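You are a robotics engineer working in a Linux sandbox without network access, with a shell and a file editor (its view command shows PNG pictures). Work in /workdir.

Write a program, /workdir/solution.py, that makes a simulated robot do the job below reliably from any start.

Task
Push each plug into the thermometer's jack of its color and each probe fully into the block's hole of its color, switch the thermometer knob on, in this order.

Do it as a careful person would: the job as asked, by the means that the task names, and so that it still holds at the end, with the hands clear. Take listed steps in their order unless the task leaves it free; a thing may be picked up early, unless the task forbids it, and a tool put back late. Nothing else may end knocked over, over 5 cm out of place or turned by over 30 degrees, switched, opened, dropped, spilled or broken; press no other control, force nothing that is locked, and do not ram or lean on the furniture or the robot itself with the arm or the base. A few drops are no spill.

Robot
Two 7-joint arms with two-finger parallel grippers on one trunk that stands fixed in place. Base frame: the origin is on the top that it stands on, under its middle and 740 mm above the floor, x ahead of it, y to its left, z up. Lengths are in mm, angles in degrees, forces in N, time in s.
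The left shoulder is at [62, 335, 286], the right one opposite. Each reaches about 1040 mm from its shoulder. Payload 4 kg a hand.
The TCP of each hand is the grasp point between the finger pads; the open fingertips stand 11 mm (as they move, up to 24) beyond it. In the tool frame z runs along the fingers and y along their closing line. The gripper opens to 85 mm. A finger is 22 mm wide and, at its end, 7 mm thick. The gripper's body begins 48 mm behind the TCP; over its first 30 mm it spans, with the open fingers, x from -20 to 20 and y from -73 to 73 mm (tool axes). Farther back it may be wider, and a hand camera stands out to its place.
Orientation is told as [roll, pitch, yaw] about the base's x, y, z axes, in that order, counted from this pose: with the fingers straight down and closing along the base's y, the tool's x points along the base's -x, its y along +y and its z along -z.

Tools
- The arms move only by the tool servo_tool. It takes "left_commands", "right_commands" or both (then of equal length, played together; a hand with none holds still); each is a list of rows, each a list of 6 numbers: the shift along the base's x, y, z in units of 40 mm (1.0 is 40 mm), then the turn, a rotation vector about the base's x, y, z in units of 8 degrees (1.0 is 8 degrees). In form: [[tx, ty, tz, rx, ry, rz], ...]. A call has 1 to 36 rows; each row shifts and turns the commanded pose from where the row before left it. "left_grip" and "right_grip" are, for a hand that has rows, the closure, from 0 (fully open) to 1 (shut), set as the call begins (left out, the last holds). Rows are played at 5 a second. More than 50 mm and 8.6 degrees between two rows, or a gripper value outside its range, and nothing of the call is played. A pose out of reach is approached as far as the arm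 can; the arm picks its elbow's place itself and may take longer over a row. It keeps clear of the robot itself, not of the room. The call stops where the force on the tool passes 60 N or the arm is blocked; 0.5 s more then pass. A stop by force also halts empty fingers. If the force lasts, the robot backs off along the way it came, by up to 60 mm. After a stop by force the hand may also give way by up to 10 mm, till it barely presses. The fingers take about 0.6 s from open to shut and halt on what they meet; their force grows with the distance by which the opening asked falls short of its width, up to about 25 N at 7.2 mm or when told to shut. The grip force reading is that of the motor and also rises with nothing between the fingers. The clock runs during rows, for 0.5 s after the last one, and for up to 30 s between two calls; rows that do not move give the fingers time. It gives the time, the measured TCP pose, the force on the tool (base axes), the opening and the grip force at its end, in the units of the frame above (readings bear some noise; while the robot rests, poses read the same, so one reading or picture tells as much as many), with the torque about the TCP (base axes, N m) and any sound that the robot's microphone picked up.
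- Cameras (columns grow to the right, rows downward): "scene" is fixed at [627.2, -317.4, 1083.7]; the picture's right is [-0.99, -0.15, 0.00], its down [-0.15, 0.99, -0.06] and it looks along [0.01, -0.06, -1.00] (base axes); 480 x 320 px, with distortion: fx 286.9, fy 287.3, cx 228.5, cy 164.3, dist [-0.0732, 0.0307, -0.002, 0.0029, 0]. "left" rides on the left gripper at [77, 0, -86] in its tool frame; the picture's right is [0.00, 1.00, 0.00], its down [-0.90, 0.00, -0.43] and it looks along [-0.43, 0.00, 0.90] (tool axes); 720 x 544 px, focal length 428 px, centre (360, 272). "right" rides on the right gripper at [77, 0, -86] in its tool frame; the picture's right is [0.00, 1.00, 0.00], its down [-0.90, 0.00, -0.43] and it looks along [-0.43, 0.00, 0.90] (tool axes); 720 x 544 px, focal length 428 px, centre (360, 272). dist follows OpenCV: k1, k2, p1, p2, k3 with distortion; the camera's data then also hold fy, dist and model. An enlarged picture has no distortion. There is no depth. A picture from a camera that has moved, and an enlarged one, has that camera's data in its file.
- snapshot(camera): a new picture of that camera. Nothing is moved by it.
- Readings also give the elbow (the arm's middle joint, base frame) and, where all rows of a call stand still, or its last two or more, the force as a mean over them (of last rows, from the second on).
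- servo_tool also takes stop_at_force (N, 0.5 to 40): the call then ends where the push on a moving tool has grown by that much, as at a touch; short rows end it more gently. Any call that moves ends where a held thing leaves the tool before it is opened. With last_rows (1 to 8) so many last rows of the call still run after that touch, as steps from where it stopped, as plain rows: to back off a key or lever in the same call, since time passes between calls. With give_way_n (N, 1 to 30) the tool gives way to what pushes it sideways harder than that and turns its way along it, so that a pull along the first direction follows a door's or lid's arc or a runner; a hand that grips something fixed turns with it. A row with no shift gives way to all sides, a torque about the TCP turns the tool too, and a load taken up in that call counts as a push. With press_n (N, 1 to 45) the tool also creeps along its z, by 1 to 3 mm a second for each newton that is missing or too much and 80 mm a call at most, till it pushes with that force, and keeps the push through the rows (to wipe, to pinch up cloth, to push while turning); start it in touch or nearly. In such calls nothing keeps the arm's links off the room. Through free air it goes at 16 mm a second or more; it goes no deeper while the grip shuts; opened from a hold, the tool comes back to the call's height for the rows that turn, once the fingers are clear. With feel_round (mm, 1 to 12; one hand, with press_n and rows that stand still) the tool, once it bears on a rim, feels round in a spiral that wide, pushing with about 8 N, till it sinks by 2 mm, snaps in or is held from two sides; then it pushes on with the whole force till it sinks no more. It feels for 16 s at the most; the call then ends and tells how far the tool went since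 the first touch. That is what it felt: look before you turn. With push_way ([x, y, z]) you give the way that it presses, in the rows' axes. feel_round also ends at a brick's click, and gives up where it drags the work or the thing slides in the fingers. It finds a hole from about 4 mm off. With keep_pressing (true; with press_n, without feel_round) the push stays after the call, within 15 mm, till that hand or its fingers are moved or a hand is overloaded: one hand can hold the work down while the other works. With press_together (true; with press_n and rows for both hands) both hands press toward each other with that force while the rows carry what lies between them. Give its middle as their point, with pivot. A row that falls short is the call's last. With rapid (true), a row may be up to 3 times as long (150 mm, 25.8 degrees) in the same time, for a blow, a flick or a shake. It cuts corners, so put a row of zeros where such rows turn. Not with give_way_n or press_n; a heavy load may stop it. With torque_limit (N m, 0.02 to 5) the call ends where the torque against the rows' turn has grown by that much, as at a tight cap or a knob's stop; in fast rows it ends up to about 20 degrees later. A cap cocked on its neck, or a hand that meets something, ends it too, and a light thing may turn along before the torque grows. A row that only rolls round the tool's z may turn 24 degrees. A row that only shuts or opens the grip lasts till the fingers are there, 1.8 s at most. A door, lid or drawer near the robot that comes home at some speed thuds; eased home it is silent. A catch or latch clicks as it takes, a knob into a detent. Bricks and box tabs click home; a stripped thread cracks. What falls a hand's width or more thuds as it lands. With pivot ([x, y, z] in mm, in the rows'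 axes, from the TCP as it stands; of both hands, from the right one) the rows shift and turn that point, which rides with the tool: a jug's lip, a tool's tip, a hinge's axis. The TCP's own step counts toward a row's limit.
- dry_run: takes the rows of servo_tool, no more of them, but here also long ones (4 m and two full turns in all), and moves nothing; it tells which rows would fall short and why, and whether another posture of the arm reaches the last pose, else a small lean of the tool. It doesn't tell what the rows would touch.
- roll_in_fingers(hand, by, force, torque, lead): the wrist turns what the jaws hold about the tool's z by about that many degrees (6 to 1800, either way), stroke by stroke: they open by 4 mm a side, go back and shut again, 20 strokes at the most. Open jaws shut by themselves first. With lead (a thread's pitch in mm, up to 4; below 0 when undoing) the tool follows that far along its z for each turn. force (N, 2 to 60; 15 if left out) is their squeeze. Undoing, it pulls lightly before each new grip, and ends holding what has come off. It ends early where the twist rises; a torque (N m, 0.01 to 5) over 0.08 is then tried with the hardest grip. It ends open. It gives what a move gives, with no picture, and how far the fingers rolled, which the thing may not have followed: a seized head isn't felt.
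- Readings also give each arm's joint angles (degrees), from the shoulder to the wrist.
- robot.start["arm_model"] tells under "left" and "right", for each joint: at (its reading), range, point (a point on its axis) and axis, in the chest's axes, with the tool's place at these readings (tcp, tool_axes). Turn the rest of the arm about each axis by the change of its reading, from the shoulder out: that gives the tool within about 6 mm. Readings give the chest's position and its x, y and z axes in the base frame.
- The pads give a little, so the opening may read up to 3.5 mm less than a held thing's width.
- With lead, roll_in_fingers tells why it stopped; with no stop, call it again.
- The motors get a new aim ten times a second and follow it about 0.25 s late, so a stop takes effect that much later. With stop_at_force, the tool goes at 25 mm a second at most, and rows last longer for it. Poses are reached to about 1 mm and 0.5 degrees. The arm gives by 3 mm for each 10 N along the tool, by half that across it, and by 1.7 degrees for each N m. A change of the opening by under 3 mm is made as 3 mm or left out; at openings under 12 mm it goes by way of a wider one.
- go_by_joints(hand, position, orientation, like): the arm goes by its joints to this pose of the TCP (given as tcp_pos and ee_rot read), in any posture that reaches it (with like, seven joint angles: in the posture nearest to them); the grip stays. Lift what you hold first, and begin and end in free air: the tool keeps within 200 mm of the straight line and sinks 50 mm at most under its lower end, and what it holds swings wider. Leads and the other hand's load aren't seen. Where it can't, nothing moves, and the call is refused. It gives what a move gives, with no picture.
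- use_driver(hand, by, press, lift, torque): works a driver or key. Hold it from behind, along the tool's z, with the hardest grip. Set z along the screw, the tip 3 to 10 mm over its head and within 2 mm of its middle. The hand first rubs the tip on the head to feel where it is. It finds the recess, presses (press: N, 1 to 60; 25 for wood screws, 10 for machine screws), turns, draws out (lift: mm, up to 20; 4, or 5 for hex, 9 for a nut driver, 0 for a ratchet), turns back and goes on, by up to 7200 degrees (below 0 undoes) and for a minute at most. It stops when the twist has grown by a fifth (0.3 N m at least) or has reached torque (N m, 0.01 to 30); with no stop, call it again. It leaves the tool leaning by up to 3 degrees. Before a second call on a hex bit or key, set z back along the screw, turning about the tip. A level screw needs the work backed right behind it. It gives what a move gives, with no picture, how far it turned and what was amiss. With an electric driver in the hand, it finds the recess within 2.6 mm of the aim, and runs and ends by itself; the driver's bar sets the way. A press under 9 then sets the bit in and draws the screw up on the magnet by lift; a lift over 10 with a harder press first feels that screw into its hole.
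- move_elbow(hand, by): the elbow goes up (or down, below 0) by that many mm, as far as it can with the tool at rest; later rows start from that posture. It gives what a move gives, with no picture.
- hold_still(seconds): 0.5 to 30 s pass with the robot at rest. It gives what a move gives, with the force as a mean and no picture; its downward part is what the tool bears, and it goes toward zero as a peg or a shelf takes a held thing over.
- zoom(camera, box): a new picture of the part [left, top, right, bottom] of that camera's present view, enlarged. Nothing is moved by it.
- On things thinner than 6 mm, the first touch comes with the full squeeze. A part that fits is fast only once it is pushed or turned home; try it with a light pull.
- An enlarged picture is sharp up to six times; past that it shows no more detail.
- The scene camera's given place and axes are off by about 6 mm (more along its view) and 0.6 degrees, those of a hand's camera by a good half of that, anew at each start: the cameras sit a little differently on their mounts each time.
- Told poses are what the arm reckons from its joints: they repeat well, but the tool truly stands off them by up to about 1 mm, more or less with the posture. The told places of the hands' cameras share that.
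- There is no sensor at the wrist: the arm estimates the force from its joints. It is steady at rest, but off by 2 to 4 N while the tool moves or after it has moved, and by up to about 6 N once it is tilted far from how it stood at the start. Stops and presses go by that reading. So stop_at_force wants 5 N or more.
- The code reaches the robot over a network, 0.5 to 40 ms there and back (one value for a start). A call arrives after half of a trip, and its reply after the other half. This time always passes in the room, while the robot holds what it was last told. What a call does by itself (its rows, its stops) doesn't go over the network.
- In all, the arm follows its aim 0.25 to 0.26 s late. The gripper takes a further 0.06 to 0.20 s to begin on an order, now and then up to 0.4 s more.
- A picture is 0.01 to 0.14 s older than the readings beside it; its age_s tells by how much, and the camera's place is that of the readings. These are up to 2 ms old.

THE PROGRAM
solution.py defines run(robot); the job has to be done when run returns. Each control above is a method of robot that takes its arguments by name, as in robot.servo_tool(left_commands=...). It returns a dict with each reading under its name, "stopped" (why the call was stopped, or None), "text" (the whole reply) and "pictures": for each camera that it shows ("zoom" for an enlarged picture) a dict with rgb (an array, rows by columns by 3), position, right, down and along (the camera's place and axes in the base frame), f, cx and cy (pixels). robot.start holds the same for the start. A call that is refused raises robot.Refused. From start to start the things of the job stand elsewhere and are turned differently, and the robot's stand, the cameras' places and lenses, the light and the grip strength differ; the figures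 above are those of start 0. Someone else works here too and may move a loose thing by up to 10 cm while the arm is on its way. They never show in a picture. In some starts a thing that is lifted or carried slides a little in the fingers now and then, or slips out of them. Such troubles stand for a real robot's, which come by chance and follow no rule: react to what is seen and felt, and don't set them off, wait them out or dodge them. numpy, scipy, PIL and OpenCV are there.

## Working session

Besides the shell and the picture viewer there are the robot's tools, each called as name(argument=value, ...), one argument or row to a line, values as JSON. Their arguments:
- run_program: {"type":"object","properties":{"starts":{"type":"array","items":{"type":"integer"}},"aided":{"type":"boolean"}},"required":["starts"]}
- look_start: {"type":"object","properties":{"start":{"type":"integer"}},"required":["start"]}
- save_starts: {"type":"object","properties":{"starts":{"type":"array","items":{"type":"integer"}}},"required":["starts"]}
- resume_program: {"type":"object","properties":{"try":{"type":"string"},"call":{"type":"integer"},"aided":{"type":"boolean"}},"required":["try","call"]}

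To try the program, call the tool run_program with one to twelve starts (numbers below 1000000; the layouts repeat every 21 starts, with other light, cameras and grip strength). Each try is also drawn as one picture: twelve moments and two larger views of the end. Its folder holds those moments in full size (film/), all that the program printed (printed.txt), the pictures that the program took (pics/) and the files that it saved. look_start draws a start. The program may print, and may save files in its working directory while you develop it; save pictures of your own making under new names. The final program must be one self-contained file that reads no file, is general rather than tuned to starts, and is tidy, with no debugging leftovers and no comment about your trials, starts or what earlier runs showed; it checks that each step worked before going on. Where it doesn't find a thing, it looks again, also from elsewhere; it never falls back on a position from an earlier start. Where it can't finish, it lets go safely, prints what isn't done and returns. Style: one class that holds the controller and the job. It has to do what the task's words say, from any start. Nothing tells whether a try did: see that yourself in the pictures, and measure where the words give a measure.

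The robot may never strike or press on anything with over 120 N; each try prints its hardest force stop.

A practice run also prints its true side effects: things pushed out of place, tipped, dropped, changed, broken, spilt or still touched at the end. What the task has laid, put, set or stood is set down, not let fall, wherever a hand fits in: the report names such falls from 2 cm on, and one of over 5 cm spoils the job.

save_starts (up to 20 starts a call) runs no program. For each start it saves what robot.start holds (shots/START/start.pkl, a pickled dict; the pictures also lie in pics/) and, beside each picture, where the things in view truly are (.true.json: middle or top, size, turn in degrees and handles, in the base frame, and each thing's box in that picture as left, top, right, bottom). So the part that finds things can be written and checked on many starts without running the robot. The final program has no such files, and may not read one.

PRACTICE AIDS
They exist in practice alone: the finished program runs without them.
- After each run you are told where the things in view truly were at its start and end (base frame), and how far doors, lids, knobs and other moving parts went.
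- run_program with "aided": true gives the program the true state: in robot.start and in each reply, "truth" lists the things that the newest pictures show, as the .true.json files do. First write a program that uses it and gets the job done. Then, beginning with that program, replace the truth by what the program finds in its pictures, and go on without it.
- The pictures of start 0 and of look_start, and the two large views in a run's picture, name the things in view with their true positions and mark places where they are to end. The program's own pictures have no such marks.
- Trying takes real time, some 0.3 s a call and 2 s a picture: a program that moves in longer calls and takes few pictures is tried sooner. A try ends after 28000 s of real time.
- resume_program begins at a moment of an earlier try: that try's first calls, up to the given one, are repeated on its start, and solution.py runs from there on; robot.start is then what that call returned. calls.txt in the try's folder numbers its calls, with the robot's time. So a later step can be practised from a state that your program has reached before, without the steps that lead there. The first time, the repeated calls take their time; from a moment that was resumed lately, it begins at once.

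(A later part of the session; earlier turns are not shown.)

```bash
cd /workdir && cat src/e_job.py | head -420
```

```text
    # ------------------------------------------------------------------ gripping

    def grip(self, part, lean, twist, slide, roll=0):
        """A grip from above, with the pads' lowest corner just clear of what the part lies on.

        The hand leans toward the cord, is twisted about the vertical and rolled about the part.
        It grips at `slide` from the middle of the body, which may be out on the pin. Twisted by
        a right angle, it grips the body's two ends above the pin, which needs no room beside it;
        `slide` then sets it off sideways.
        """
        size = self.PARTS[part.kind]
        side = self.unit(UP - part.axis * part.axis[2])
        along = self.turn(side, twist) @ part.axis
        axes = self.leaning(along, self.turn(along, roll) @ side, lean)
        if abs(twist) == 90:
            square, width, leeway, opening = twist, 2 * size.half, 7.0, 2 * size.half + 14
            spot, point = part.centre, np.array([slide, 0, self.finger_reach(width) + 0.55 * size.radius])
        else:
            square, width, leeway = 180 * round(twist / 180), 2 * size.radius if slide > -size.half - 8 else 4.0, 1.2
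            skew = np.radians(abs(twist - square))
            opening = width / np.cos(skew) + 20 * np.tan(skew) + (7 if roll else 11)
            cos, sin = np.cos(np.radians(lean)), np.sin(np.radians(lean))
            x = np.clip(lean / 6, -6, 6) if abs(lean) < 50 else np.sign(lean) * 7.5
            depth = size.radius - 0.7 - (opening / 2 + 6) * np.tan(np.radians(abs(roll)))
            spot, point = part.centre + slide * part.axis, np.array([x, 0, 24 + (11 * abs(sin) - x * sin - depth) / cos])
        return Record(lean=lean, twist=twist, square=square, slide=slide, roll=roll, point=point, width=width,
                      leeway=leeway, opening=opening, spot=spot, pose=(spot - axes @ point, axes))

    def in_tool(self, part, pose):
        return Record(colour=part.colour, kind=part.kind, centre=(part.centre - pose[0]) @ pose[1],
                      axis=part.axis @ pose[1])

    def in_room(self, part, pose):
        return Record(colour=part.colour, kind=part.kind, centre=pose[0] + pose[1] @ part.centre,
                      axis=pose[1] @ part.axis)

    def grip_risk(self, part, grip, views, spare=3):
        """What the fingers would meet besides the part: other parts, and cords in the views."""
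        fingers, body = self.hand_balls(grip.opening)
        above = grip.pose[0] + 55 * UP, grip.pose[1]
        if self.posture(grip.pose, 2 * spare) is None or self.posture(above, 2 * spare) is None:
            return None
        grip.room = min(self.clearance(grip.pose, body) - 1,
                        self.clearance((grip.pose[0] + spare * UP, grip.pose[1]), fingers, False) + 2)
        if grip.room < spare:
            return None
        closing = grip.pose[1][:, 1]
        ground = (grip.spot - 3 * UP + np.linspace(-1, 1, 25)[:, None, None] * closing * (grip.opening / 2 + 8)
                  + np.linspace(-9, 9, 9)[None, :, None] * np.cross(closing, UP))
        risk = self.strain(grip.pose) + sum(25 for miss in self.missed if np.linalg.norm(grip.spot - miss) < 5)
        risk += sum(10 * max(0, 4 - self.rod_distance(ground.reshape(-1, 3), other).min())
                    for name, other in self.loose.items() if name != (part.colour, part.kind))
        for view in views:
            beside = self.outside(view.origin, self.unit(ground - view.origin).reshape(-1, 3), part) > 2
            risk += 250 / len(views) * sum(np.mean(self.sample(view, mask, ground).ravel() * (beside | (name != part.colour)))
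                                           for name, mask in view.masks.items())
        return risk

    def swings_free(self, part, grip):
        """Whether a part keeps off the racks as the closing fingers of a twisted grip turn it."""
        size = self.PARTS[part.kind]
        line = part.centre + np.outer(np.linspace(-size.half - size.pin, size.half + 14, 12), part.axis)
        balls = np.c_[line - grip.spot, np.full(12, 5.0)]
        gaps = [self.clearance((grip.spot, self.turn(UP, share * (grip.twist - grip.square))), balls, False)
                for share in (0, 0.5, 1)]
        return min(gaps) > min(gaps[0], 0) - 4

    def choose_grip(self, part, view, final):
        """The best grip for seating a part (`final`) or for merely moving it; None if none."""
        if final:
            slides = (6, 3) if part.kind == "plug" else (7, 0, 12, -7)
            options = [(abs(lean - 33) * 0.8 + abs(twist) * 0.7 + abs(slide - slides[0]) * 0.6, lean, twist, slide)
                       for lean, twist, slide in product((33, 28, 38, 23), (0, -10, 10, -20, 20), slides)]
        else:
            slides = (0, 6, -6) if part.kind == "plug" else (0, -9, 9, -35, -48, -62)
            options = [(abs(lean) * 0.15 + abs(twist) * 0.6 + abs(slide) * 0.4 + abs(roll) * 2 + flip / 20,
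                        lean, twist + flip, slide, roll)
                       for lean, twist, slide, flip, roll in product(
                           (0, -20, 20, -35, 35, -45, -55, 50), (0, -15, 15, -28, 28, -40, 40, -50, 50),
                           slides, (0, 180), (0, -12, 12))
                       if not roll or abs(twist) < 20 and slide > -10]
            options += [(55 + abs(lean) * 0.2 + abs(slide), lean, twist, slide, 0)
                        for lean, twist, slide in product((0, -7, 7, -15, 15, -25, 25), (-90, 90), (0, -6, 6))]
        best = None
        for cost, *option in sorted(options):
            if best and cost >= best.cost:
                break
            grip = self.grip(part, *option)
            risk = self.grip_risk(part, grip, [view])
            if risk is not None and (best is None or cost + risk < best.cost) and self.swings_free(part, grip):
                best, grip.cost = grip, cost + risk
        return best

    def examine(self, part, view):
        """Fits a part that is raised or partly hidden, with two more looks. None if it is not there."""
        views = [view] + [self.look_at(part.centre, 250, 22, swing) for swing in (-50, 50)]
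        flipped = Record(**{**vars(part), "axis": -part.axis})
        found = min((self.fit_anyhow(views, guess) for guess in (part, flipped)), key=lambda fit: fit.misfit)
        return found if found.missing < 0.3 else None

    def inspect(self, name):
        """A close look at a loose part where it was last seen; it is sought if it has gone."""
        for _ in range(2):
            if name not in self.loose:
                self.sweep([name])
            if name in self.loose:
                view = self.look_at(self.loose[name].centre, 250, 8)
                self.update_racks(view)
                if name in self.note_parts(view, self.COLOURS):
                    return self.loose[name], view
                del self.loose[name]
        self.sweep([name], 3)
        doubtful = [(part.misfit, index, part) for index, view in enumerate(self.overview)
                    for part in self.find_parts(view, name[0], 1.5) if part.kind == name[1]]
        for _, index, guess in sorted(doubtful, key=lambda entry: entry[0])[:3]:
            part = self.examine(guess, self.overview[index])
            if part:
                self.loose[name] = part
                return part, self.look_at(part.centre, 250, 8)
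        raise self.Setback("it is not to be seen")

    def hover(self, part, view, grip):
        """Goes over a part and checks its place from there. Returns the part as it then appears."""
        self.open_to(max(grip.opening, 45))
        self.travel((grip.pose[0] + 55 * UP, grip.pose[1]), self.safe_height())
        found = self.fit_anyhow([view, self.look()], part)
        if found.missing > 0.45:
            raise self.Setback("it no longer lies where it was seen")
        return found

    def pick(self, part, grip):
        """Grips a part from just above it and lifts it."""
        self.open_to(grip.opening)
        self.settle((grip.pose[0] + 16 * UP, grip.pose[1]), grip.point)
        if self.lower(19, 8):
            self.shift(0.7 * UP)
        self.play([], rest=4, right_grip=1.0)
        if not grip.width - 2 < self.opening < grip.width + grip.leeway:
            self.missed.append(grip.spot)
            self.open_to(grip.opening)
            self.shift(-55 * self.axes[:, 2])
            raise self.Setback("the fingers did not close on it alone")
        straight = self.grip(part, grip.lean, grip.square, grip.slide, grip.roll)
        self.held = self.in_tool(part, (straight.pose[0] + self.tcp - grip.pose[0], straight.pose[1]))
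        self.held.centre[1], self.held_width = 0.0, grip.width
        self.source, self.upward = part, self.axes[2]
        self.loose.pop((part.colour, part.kind), None)
        self.shift(45 * UP, 12)
        self.check_hold()

    def take(self, name, for_seating):
        """Finds a part and picks it up. Returns whether the grip serves for seating it,
        or None where it cannot be gripped."""
        part, view = self.inspect(name)
        for chance in range(3):
            final = for_seating and self.choose_grip(part, view, True)
            grip = final or self.choose_grip(part, view, False)
            if grip is None:
                part = not chance and self.examine(part, view)
                if part:
                    continue
                return None
            seen, part = part, self.hover(part, view, grip)
            grip = self.grip(part, grip.lean, grip.twist, grip.slide, grip.roll)
            if np.linalg.norm(part.centre - seen.centre) < 6 and self.grip_risk(part, grip, [], 0) is not None:
                self.pick(part, grip)
                return bool(final)
        raise self.Setback("it lies otherwise than it seemed")

    def laying(self, part):
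        """The grip in which the hand lays what it holds as `part`, leaning as it did to take it."""
        side = self.unit(np.cross(self.held.axis, self.upward))
        axes = (np.stack([part.axis, np.cross(part.axis, UP), UP], 1)
                @ np.stack([self.held.axis, side, np.cross(side, self.held.axis)]))
        return Record(pose=(part.centre - axes @ self.held.centre, axes), opening=self.held_width + 14,
                      spot=part.centre + (20 * UP - self.held.centre) @ self.held.axis * part.axis)

    def lying(self, point, axis):
        """The held part as it would lie on the table at a point."""
        return Record(colour=self.held.colour, kind=self.held.kind, axis=axis,
                      centre=point * (1, 1, 0) + self.PARTS[self.held.kind].radius * UP)

    def spots_in_front(self):
        """Places before the thermometer for an end of a loose lead, each with its cost."""
        source = self.source.centre + 60 * self.source.axis
        cord = self.bearing(source - self.table_point(0, 60))
        for along, inward, yaw in product(range(-200, 181, 20), range(50, 111, 10), range(-15, 196, 15)):
            part = self.lying(self.table_point(along, inward), self.heading(self.table.yaw + yaw))
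            yield (0.5 * abs(self.wrap(self.table.yaw + yaw - cord)) + 0.12 * np.linalg.norm(part.centre - source)
                   + max(0, 50 - np.linalg.norm(part.centre - self.source.centre))), part

    def spots_around(self):
        """Places for a plugged lead's probe, on its own side, from which its cord runs straight
        to its plug; each with its cost."""
        meter = self.racks["plug"]
        jack = self.socket(meter, self.held.colour)
        side = 1 if self.held.colour in self.from_right else -1
        for direction, distance, skew in product(range(-195, 16, 5), range(250, 129, -20), (0, -25, 25, -50, 50)):
            way = self.heading(meter.yaw + direction)
            part = self.lying(jack + distance * way, self.turn(UP, skew) @ -way)
            if self.span[0] < (part.centre - self.table.front) @ self.table.along < self.span[1]:
                yield (0.2 * abs(220 - distance) + 0.5 * abs(skew) + 150 * max(0, 0.3 - side * way @ self.table.along)
                       + 150 * max(0, 0.35 + way @ self.table.inward)), part

    def raise_cord(self, axes):
        """Holds a probe high over its plug, so that its cord comes off whatever it lies on."""
        jack = self.socket(self.racks["plug"], self.held.colour) + 40 * UP
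        toward = self.unit((self.shoulder - jack) * (1, 1, 0))
        for slant, turned in product(np.radians((12, 25, 40)), (axes, self.axes)):
            end = jack + self.SLACK_REACH * (np.cos(slant) * UP + np.sin(slant) * toward)
            pose = end - turned @ (self.held.centre + 30 * self.held.axis), turned
            if self.posture(pose, 10) is not None and self.route(pose, self.CARRY_HEIGHT["probe"]):
                return self.travel(pose, self.CARRY_HEIGHT["probe"])

    def lay_down(self):
        """Lays the held part on a free spot of the table, where it can be gripped for seating."""
        size, height = self.PARTS[self.held.kind], self.CARRY_HEIGHT[self.held.kind]
        plugged = (self.held.colour, "plug") in self.seated
        spots = [(400, 0, self.source)]
        for cost, part in self.spots_around() if plugged else self.spots_in_front():
            line = part.centre + np.outer(np.linspace(-size.half - size.pin, size.half + 35, 12), part.axis)
            inward = (line - self.table.front) @ self.table.inward
            edge = min(inward.min() + size.pin / 3, inward[int(size.pin / 14):].min())
            if edge > 25 and not any(self.within(rack, line, 22).any() for rack in self.racks.values()):
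                crowd = sum(max(0, 35 - self.rod_distance(line, other).min()) for other in self.loose.values())
                spots.append((cost + 2 * crowd + max(0, 55 - edge), len(spots), part))
        best = None
        for cost, _, part in sorted(spots):
            if best and cost >= best[0]:
                break
            laying = self.laying(part)
            risks = [self.grip_risk(part, laying, self.overview)]
            if risks[0] is None:
                continue
            for angle in (-20, 0, 20):
                turned = Record(**{**vars(part), "axis": self.turn(UP, angle) @ part.axis})
                grip = self.grip(turned, 28, 0, 6)
                risk = self.grip_risk(turned, grip, self.overview)
                risks.append(500 if risk is None else risk + 6 * max(0, 12 - grip.room))
            cost, above = cost + np.mean(risks), (laying.pose[0] + 30 * UP, laying.pose[1])
            if (best is None or cost < best[0]) and self.route(above, height):
                best = cost, part, above
        if best is None:
            raise self.Setback("there is no free spot to lay it down")
        _, part, above = best
        if plugged:
            self.raise_cord(above[1])
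        self.travel(above, height)
        self.let_go(part)

    def let_go(self, part):
        """Lowers the held part on to the table, to lie as `part`, and draws the hand away."""
        height = self.in_room(self.held, (self.tcp, self.axes)).centre[2] - part.centre[2]
        self.lower(height + 6, height - 8)
        self.loose[part.colour, part.kind], self.held = part, None
        self.open_to(self.held_width + 14)
        self.shift(-30 * self.axes[:, 2] + 45 * UP)

    def tow(self, name):
        """Draws a lead whose one end is out of reach toward the robot by its other end."""
        other = name[0], "plug" if name[1] == "probe" else "probe"
        if other in self.seated or self.take(other, False) is None:
            raise self.Setback("there is no way to grip it")
        self.lay_down()
        self.loose.pop(name, None)

    # ------------------------------------------------------------------ seating

    def tip(self, part):
        size = self.PARTS[part.kind]
        return part.centre - (size.half + size.pin) * part.axis

    def tip_height(self, hole):
        return (self.tcp + self.axes @ self.tip(self.held))[2] - hole[2]

    def upright(self, point, back):
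        """The pose that stands the held part upright, tip at a point, with the hand toward `back`."""
        side = self.unit(np.cross((0, 1, 0), self.held.axis))
        axes = (np.stack([UP, back, np.cross(UP, back)], 1)
                @ np.stack([self.held.axis, side, np.cross(self.held.axis, side)]))
        return point - axes @ self.tip(self.held), axes

    def approach_side(self, hole):
        """The level direction from which the hand best comes to a socket.

        A cord falls away from the hand. One that is not held aside in the gap between the racks
        would fall across its own hole, unless the hand comes at a slant.
        """
        slant = -35 if self.held.colour in self.from_right else 0
        balls = np.vstack(self.hand_balls(2 * self.PARTS[self.held.kind].radius + 12))
        options = []
        for swing in range(-40, 61, 5):
            back = self.heading(self.racks[self.held.kind].yaw - 90 + swing)
            poses = [self.upright(hole + offset, back) for offset in
                     (-self.PARTS[self.held.kind].pin * UP, 30 * UP, 60 * UP + 60 * back)]
            gap = self.clearance((poses[0][0] + 2 * UP, poses[0][1]), balls)
            if gap > -3 and all(self.posture(pose, 10) is not None for pose in poses):
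                options.append((abs(swing - slant) + 12 * max(0, 3 - gap), swing, back))
        if not options:
            raise self.Setback("the hand cannot come to its socket")
        return min(options)[2]

    def touch_top(self, hole, back, sides):
        """Feels for the rack's top beside a hole, and corrects the held part's place by it.

        What a picture leaves open is the distance, so the part is shifted along the line of sight.
        """
        heights = []
        for side in sides:
            self.move(self.upright(hole + 11 * UP + 6.5 * side * np.cross(UP, back), back), about=self.tip(self.held))
            unloaded = self.force[2]
            if not self.lower(26, 5, self.FEELING_STEP[self.held.kind]):
                raise self.Setback("its tip does not meet the socket")
            heights.append(self.tip_height(hole) + 0.15 * (self.force[2] - unloaded))
            self.shift(5 * UP)
        sight = self.unit(self.tip(self.held) - self.CAMERA)
        self.held.centre = self.held.centre - sight * min(heights) / (self.axes @ sight)[2]

    def brush(self, hole, back, radius):
        """Pushes cords away from a hole with the held part's tip, in a spiral just over the top."""
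        tcp, axes = self.upright(hole + 0.8 * UP, back)
        self.settle((tcp, axes), self.tip(self.held))
        turns = np.linspace(0, 3, 46)
        spiral = np.minimum(turns / 2, 1)[:, None] * radius * self.heading(self.bearing(back) + 360 * turns)
        self.play([(tcp + offset, axes) for offset in spiral])
        self.shift(15 * UP)

    def aim(self, brushing):
        """Brings the held part's tip over its socket. Returns the socket, the hand's side and a view.

        Cords are first brushed off the socket if `brushing`, a radius, says so or one shows there.
        """
        colour, kind = self.held.colour, self.held.kind
        for farther in (0, 50):
            hole = self.socket(self.racks[kind], colour)
            back = self.approach_side(hole)
            poses = [self.upright(hole + (55 + farther / 2) * UP + distance * back, back)
                     for distance in range((90 if kind == "plug" else 145) + farther, 40, -15)]
            self.travel(next((pose for pose in poses if self.posture(pose, 10) is not None), poses[-1]),
                        self.CARRY_HEIGHT[kind])
            first = self.look()
            if kind in self.update_racks(first):
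                break
        hole, brushed = self.socket(self.racks[kind], colour), 0
        for chance in range(5, -1, -1):
            back = self.approach_side(hole)
            offset = 7 * np.cross(UP, back) + 5 * back if kind == "probe" else -4 * back
            self.travel(self.upright(hole + 24 * UP + offset, back), self.tcp[2])
            second = self.look()
            seen = self.find_hole(second, colour, hole, 7 if kind == "plug" else 3)
            hole = hole if seen is None else seen
            before, part = self.tip(self.held), self.fit_held(first, second, hole)
            if part.misfit > 250:
                raise self.Setback("it does not sit well in the fingers")
            self.held = self.in_tool(part, second.tool)
            if chance and np.linalg.norm(np.cross(self.tip(self.held) - before, self.held.axis)) > 5:
                continue
            if not brushing and brushed < 2 and self.cord_near(second, colour, hole, 8.5):
                brushing = 12 if kind == "plug" else 14 + 8 * brushed
            self.touch_top(hole, back, (1, -1) if brushing else (-1,))
            if not (brushing and chance):
                break
            self.brush(hole, back, brushing)
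            brushing, brushed = 0, brushed + 1
        return hole, back, second

    def sight_point(self, hole, back, view):
        """Checks a held probe's point against its hole, close up, and corrects its tilt in the pads."""
        self.settle(self.upright(hole + 3.5 * UP - 5.8 * np.cross(UP, back), back), self.tip(self.held))
        view = self.look_closely(view, self.tip(self.held))
        part = self.in_room(self.held, view.tool)
        step, seen = self.find_point(view, part), self.find_hole(view, part.colour, hole, 2.4)
        if step is not None:
            part.axis = self.unit(part.centre - self.tip(part) - step - (0 if seen is None else hole - seen))
            self.held = self.in_tool(part, view.tool)

    def enter(self, hole, back, view):
        """Lowers the held part's tip into the hole. True if it went in."""
        kind = self.held.kind
        inside = -3.5 if kind == "plug" else -6.5
        for _ in range(3):
            if kind == "probe":
                self.sight_point(hole, back, view)
            self.settle(self.upright(hole + 4 * UP, back), self.tip(self.held))
            height = self.tip_height(hole)
            if not self.lower(height + 9, height - 3, self.FEELING_STEP[kind]) or self.tip_height(hole) < inside:
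                return True
            if kind == "plug":
                rim = self.tcp[2]
                self.play([], rest=3, press_n=10, feel_round=4, push_way=[0, 0, -1])
                self.check_hold()
                return self.tip_height(hole) < inside and rim - self.tcp[2] > 2.5
            self.shift((3.5 - self.tip_height(hole)) * UP)
        return False

    def press_home(self, hole, force, unloaded):
        """Presses the held part down, yielding to side forces, and rocks it while it sticks."""
        pin, share = self.PARTS[self.held.kind].pin, 1.0 if self.held.kind == "plug" else 0.5
        if self.tip_height(hole) > 12 - pin:
            self.shift(-(self.tip_height(hole) + pin - 6) * UP, 4, stop_at_force=12)
        ahead = self.unit(self.axes[:, 2] * (1, 1, 0))
        tilts = [share * (pitch * np.cross(UP, ahead) + roll * ahead) for pitch, roll in self.ROCKING]
        rocked = np.zeros(3)
        for _ in range(16):
            spin = Rotation.from_rotvec(tilts[0] - rocked, degrees=True).as_matrix()
            give = np.clip((self.force - unloaded) * (0.4, 0.4, 0), -1.5, 1.5)
            pose, rocked, height = (hole + spin @ (self.tcp - hole) + give, spin @ self.axes), tilts[0], self.tcp[2]
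            self.play(self.between((self.tcp, self.axes), pose, np.zeros(3), 2, 1.5), rest=5,
                      press_n=force + unloaded[2], push_way=[0, 0, -1])
            self.check_hold()
            if self.force[2] - unloaded[2] < 0.7 * force or self.snapped and height - self.tcp[2] > 2:
                continue
            if self.snapped or len(tilts) == 1 or self.tip_height(hole) < -pin - 4:
                break
            tilts.pop(0)
        self.ease_off()

    def push_on_end(self, name, force):
        """Presses on a part's rear end with the fingertips on either side of its cord, and returns
        how far it then stands proud. Unlike a grip, this leaves it free to line up with its socket.
```

```bash
cd /workdir && sed -n 420,712p src/e_job.py; cat src/x_one.py src/x_order.py; cat tmp/mk.py
```

```text
        how far it then stands proud. Unlike a grip, this leaves it free to line up with its socket.
        """
        (colour, kind), corner = name, np.array([-11.0, 0.0, 24.0])
        size = self.PARTS[kind]
        end = self.socket(self.racks[kind], colour) + size.height * UP
        for lean, swing in product((10, 14, 18, 26), (10, 0, 20, -10, 30)):
            back = self.heading(self.racks[kind].yaw - 90 + swing)
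            axes = self.leaning(UP, back, lean)
            if self.posture((end + 5 * UP - axes @ corner, axes), 10) is not None:
                break
        self.travel((end + 40 * back + 22 * UP - axes @ corner, axes), self.tcp[2])
        view = self.look()
        self.update_racks(view)
        seen = self.standing_out(view, colour, kind)
        if seen is None:
            pose = self.tcp, self.axes
            if self.find_hole(self.look_down_on(name), colour, self.socket(self.racks[kind], colour), 3) is not None:
                self.seated.remove(name)
                raise self.Setback("it did not stay in its socket")
            self.open_to(2 * size.radius + 13)
            self.travel((pose[0] + self.socket(self.racks[kind], colour) + size.height * UP - end, pose[1]), pose[0][2] + 40)
        end, gap = self.socket(self.racks[kind], colour) + size.felt * UP, max(seen or 0, 2) + 6
        tcp = end + gap * UP - 5 * back - axes @ corner
        self.move((tcp + 35 * back, axes), right_grip=1 - (1.3 * size.radius + 1.4) / 85)
        self.settle((tcp, axes), corner)
        out = None
        if self.lower(gap + 10, 2):
            self.play([], rest=12, press_n=force, push_way=[0, 0, -1])
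            self.ease_off()
            out = (self.tcp + self.axes @ corner - end)[2] if self.opening < 2 * size.radius - 0.7 else None
        if out is None:
            self.open_to(2 * size.radius + 5)
        self.shift(5 * UP)
        self.shift(-45 * self.axes[:, 2] + 10 * UP)
        self.open_to(2 * size.radius + 13)
        return out

    def comes_home(self, name, force):
        """Pushes a part that stands in its socket, harder each time. True once it is fully in."""
        for force in (force, 25, 40):
            out = self.push_on_end(name, force)
            if out is not None and out < 1.4:
                return True
        return False

    def finish(self):
        """Lets go of the part in its socket, presses it home and frees a cord that it pinches."""
        name, self.held = (self.held.colour, self.held.kind), None
        self.seated.add(name)
        self.open_to(self.held_width + 13)
        self.shift(10 * UP)
        self.shift(-45 * self.axes[:, 2])
        if not self.comes_home(name, 10 if self.snapped else 20):
            self.free_cord(name)

    def draw_out(self, hole, unloaded):
        """Lifts the held part off its socket. False if it is so far in that the rack comes along."""
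        self.ease_off()
        while self.tip_height(hole) < 25:
            low = self.tcp[2]
            self.shift((8 if self.tip_height(hole) < 0 else 28 - self.tip_height(hole)) * UP, 4)
            self.check_hold()
            if self.tip_height(hole) < 0 and self.force[2] < unloaded[2] - 4.5 or self.tcp[2] < low + 1:
                self.shift((low - self.tcp[2]) * UP, 3, stop_at_force=20)
                return False
        return True

    def seat(self):
        """Stands the held part over its socket, pushes it home and lets go of it."""
        colour, kind = self.held.colour, self.held.kind
        for brushing in (0, 0, 12, 12) if kind == "plug" else (0, 16, 22, 28):
            hole, back, view = self.aim(brushing)
            self.snapped, unloaded = False, self.force
            if self.enter(hole, back, view):
                self.press_home(hole, 16, unloaded)
                out = 0 if self.snapped else self.standing_out(self.look(), colour, kind)
                if out is not None and out < min(self.PARTS[kind].pin - 4, 40):
                    return self.finish()
            if not self.draw_out(hole, unloaded):
                return self.finish()
        raise self.Setback("it does not go home")

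    # ------------------------------------------------------------------ cords in the way

    def reach_down(self, pose):
        """Brings the hand straight down to a pose and grips there. False if it meets something."""
        self.open_to(30)
        self.travel((pose[0] + 60 * UP, pose[1]), self.safe_height())
        self.settle((pose[0] + 22 * UP, pose[1]), self.PADS)
        if self.lower(22, 22):
            return False
        self.play([], rest=4, right_grip=1.0)
        return True

    def swivel(self, angles, rise=0.0, **options):
        """Turns what the pads grip about the vertical, through these angles, and lifts it by `rise`."""
        pivot = self.tcp + self.axes @ self.PADS
        turned = [self.turn(UP, angle) @ self.axes for angle in angles]
        self.play([(pivot + height * UP - axes @ self.PADS, axes)
                   for height, axes in zip(np.linspace(0, rise, len(turned)), turned)], **options)

    def turn_part(self, name, turn, lift=0):
        """Turns a seated part about its axis, which swings its cord round. With `lift` it is
        raised so far before that, and pressed back in if it was turned.

        A socket holds harder than its rack weighs, but a part slides in it while it is twisted
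        to and fro. The hand stands as upright as its reach allows.
        """
        rack, twists = self.racks[name[1]], [0, 8, 16, 24, 16, 8, 0, -8, -16, -24, -16, -8]
        spot = self.socket(rack, name[0]) + (self.PARTS[name[1]].height - 10) * UP
        ends = np.array([-1, 1]) * (abs(turn) / 2 + (24 if lift else 0))
        for lean, middle in product((90, 80, 70, 60), (0, -25, -50)):
            limits = [self.leaning(UP, self.heading(rack.yaw - 90 + middle + end), lean) for end in ends]
            if all(self.posture((spot + height * UP - axes @ self.PADS, axes), 4) is not None
                   for axes in limits for height in (0, 60)):
                break
        axes = self.leaning(UP, self.heading(rack.yaw - 90 + middle - turn / 2), lean)
        if self.reach_down((spot - axes @ self.PADS, axes)):
            if lift:
                self.swivel(round(lift / 1.5) * twists + [0], lift)
            if turn:
                self.swivel(np.linspace(0, turn, 16))
            if lift and turn:
                self.swivel(6 * twists + [0], press_n=12, push_way=[0, 0, -1])
                self.ease_off()
            self.open_to(30)
        self.shift(-70 * self.axes[:, 2])

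    def look_down_on(self, name):
        self.open_to(85)
        view = self.look_at(self.socket(self.racks[name[1]], name[0]), 240, 0)
        self.update_racks(view)
        return view

    def cord_over(self, name, view):
        """The colour of another lead's cord that passes over a socket; None if there is none."""
        return self.cord_near(view, name[0], self.socket(self.racks[name[1]], name[0]), 12)

    def clear_socket(self, name):
        """Turns aside the seated parts whose cords arch over a socket."""
        colour, kind = name
        order = self.racks[kind].order
        for _ in range(2):
            other = any(kind in part for part in self.seated) and self.cord_over(name, self.look_down_on(name))
            if (other, kind) not in self.seated:
                return
            self.turn_part((other, kind), -80 if kind == "plug" or order.index(other) < order.index(colour) else 80)

    def free_cord(self, name):
        """Raises a part off a cord that it pinches, swings that cord away and pushes it home.

        Its own cord is first swung forward on the side where it arches, and then the other way.
        """
        colour, kind = name
        view, rack = self.look_down_on(name), self.racks[kind]
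        if self.cord_over(name, view):
            self.turn_part(name, 0, 8 if kind == "plug" else 15)
            self.clear_socket(name)
            if self.comes_home(name, 20):
                return
        grid = self.plane_grid(self.socket(rack, colour) + (self.PARTS[kind].height + 30) * UP, 28, 1, rack.yaw)
        arch = self.sample(view, view.masks[colour], grid)
        side = 1 if arch[:, :18].sum() > arch[:, -18:].sum() else -1
        for strokes in (1, -2, 3, -4):
            for left in range(abs(strokes))[::-1]:
                self.turn_part(name, 100 * side * np.sign(strokes), 0 if left else 6 if kind == "plug" else 45)
            if self.comes_home(name, 20):
                return
        self.proud.add(name)

    # ------------------------------------------------------------------ the leads

    def install(self, name):
        """Seats one part, after laying it down in a better place where that is needed."""
        with suppress(self.Setback):
            self.clear_socket(name)
        self.open_to(85)
        self.sweep([name])
        for _ in range(4):
            final = self.take(name, True)
            if final:
                return self.seat()
            if final is None:
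                self.tow(name)
            else:
                self.lay_down()
        raise self.Setback("it does not come to lie well")

    def park(self, name):
        """Lays a plugged lead's probe in front, which takes its cord out from between the racks."""
        self.open_to(85)
        self.sweep([name], 2)
        if self.take(name, False) is not None:
            self.lay_down()

    def recover(self):
        """After a setback, lays down what the hand still holds."""
        if self.held and self.opening > 0.6 * self.held_width:
            try:
                self.lay_down()
            except self.Setback:
                self.lower(self.tcp[2], 5)
                self.open_to(45)
                self.shift(-30 * self.axes[:, 2] + 45 * UP)
        self.held = None

    def attempt(self, step, name):
        """Runs a step on a part, a second time after a setback."""
        for _ in range(2):
            try:
                return step(name)
            except self.Setback as trouble:
                print(f"The {name[0]} {name[1]}: {trouble}.")
                self.recover()

    def install_all(self, kind, colours):
        """Seats the parts of a kind in turn. One that fails waits till the others are done."""
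        names = {(colour, kind) for colour in colours}
        for colour in 3 * colours:
            if (colour, kind) not in self.seated:
                self.attempt(self.install, (colour, kind))
        if names - self.seated:
            raise self.Setback(f"not every {kind} could be seated")

    def lead_order(self):
        """The colours, side by side and from the thermometer outward, so that no cord is drawn
        over a plug that still lies on the table."""
        meter = self.racks["plug"]
        self.sweep([(colour, "plug") for colour in meter.order])
        known = [(thing.centre - self.table.front) @ self.table.along for thing in [*self.loose.values(), meter]]
        self.span = min(*known, known[-1] - 200) - 30, max(*known, known[-1] + 200) + 30
        along = {colour: (part.centre - meter.centre) @ self.table.along
                 for kind in ("probe", "plug") for (colour, other), part in self.loose.items() if other == kind}
        self.from_right = {colour for colour in meter.order if along.get(colour, np.inf) > 0}
        return sorted(meter.order, key=lambda colour: (colour in self.from_right, abs(along.get(colour, np.inf))))

    # ------------------------------------------------------------------ the knob

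    def find_knob(self):
        """The knob's top, and how far it is turned from ON, by the white mark on its bar."""
        meter = self.racks["plug"]
        view = self.look_at(self.on_rack(meter, *self.KNOB_PLACE), 230, 10)
        self.update_racks(view)
        meter = self.racks["plug"]
        top = self.on_rack(meter, *self.KNOB_PLACE) + (self.KNOB_TOP - meter.top) * UP
        centres = self.plane_grid(top, 3, 0.5).reshape(-1, 1, 3)
        best = (0.0,)
        for angle in range(-30, 121):
            along, across = self.heading(meter.yaw + angle), self.heading(meter.yaw + angle + 90)
            line = centres + np.outer(np.arange(3, 12.5), along)
            mark, left, right = (self.sample(view, view.shade, line + side * across) for side in (0, 3, -3))
            contrast = np.minimum(mark - np.maximum(left, right), 1.5).mean(1)
            best = max(best, (contrast.max(), angle, *centres[contrast.argmax(), 0]))
        if best[0] < 0.3:
            raise self.Setback("the knob's mark is not to be seen")
        return top, best[1]

    def switch_on(self):
        """Turns the knob by its bar till its mark points at ON."""
        for _ in range(4):
            self.open_to(85)
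            top, angle = self.find_knob()
            if abs(angle) < 10:
                return
            for flip in (0, 180):
                poses = [(top + 17 * UP, self.leaning(self.heading(self.racks["plug"].yaw + flip + now), UP, 0))
                         for now in (angle, -4)]
                if all(self.posture(pose, 10) is not None for pose in poses):
                    break
            if self.reach_down(poses[0]):
                self.play(self.between((self.tcp, self.axes), poses[1], np.zeros(3), 20, 4), torque_limit=0.5)
                self.open_to(30)
            self.shift(70 * UP)
        raise self.Setback("the knob does not turn to ON")

    def run(self):
        self.robot.go_by_joints(hand="left", position=[150, 20, 420], orientation=[0, 0, -30],
                                like=[70, 0, 0, 100, 0, 80, 120])
        self.survey()
        order = self.lead_order()
        self.install_all("plug", order)
        # Cords come off in the reverse order of their laying, or they end up linked. Those from the
        # left lie lowest between the racks, and have to come out before any other spans that gap.
        left, right = ([colour for colour in order if (colour in self.from_right) == side] for side in (False, True))
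        for colour in reversed(right):
            self.attempt(self.park, (colour, "probe"))
        self.install_all("probe", left[::-1] + right)
        self.switch_on()
        self.go_home()


def run(robot):
    ThermometerJob(robot).run()

def _one(self):
    import pickle
    vars(self).update({k:v for k,v in pickle.loads(STATE).items() if k in('mount','racks','seated','table','span','from_right')})
    if HELD:
        self.held=self.in_tool(self.seated_part(*HELD),(self.tcp,self.axes)); self.held_width=2*self.PARTS[HELD[1]].radius; self.seated.discard(HELD); self.snapped=True
        self.source=self.seated_part(*HELD); self.upward=self.unit(UP*0+[-0.54,0,-0.84]); hole=self.socket(self.racks[HELD[1]],HELD[0])
    exec(CODE,{**globals(),**locals()})
ThermometerJob.run=_one

_run0=ThermometerJob.run
def _run(self):
    _run0(self); self.look_at(self.table_point(0,230),330,10)
ThermometerJob.run=_run
# mk.py run state_n "held or None" "code": dev build that resumes with that state
import sys,pickle,os,glob
sys.argv[2]=max(k for k in (int(f.split('_')[-1][:-4]) for f in glob.glob(f'runs/{sys.argv[1]}/state_*.pkl')) if k<=int(sys.argv[2])); print('state',sys.argv[2])
s=pickle.load(open(f'runs/{sys.argv[1]}/state_{int(sys.argv[2]):03d}.pkl','rb')); s={k:s[k] for k in('mount','racks','seated','table','span','from_right') if k in s}
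os.system('./build.sh x_one.py >/dev/null'); open('solution.py','a').write(f'\nSTATE={pickle.dumps(s)!r}\nHELD={sys.argv[3]}\nCODE={sys.argv[4]!r}\n')
```

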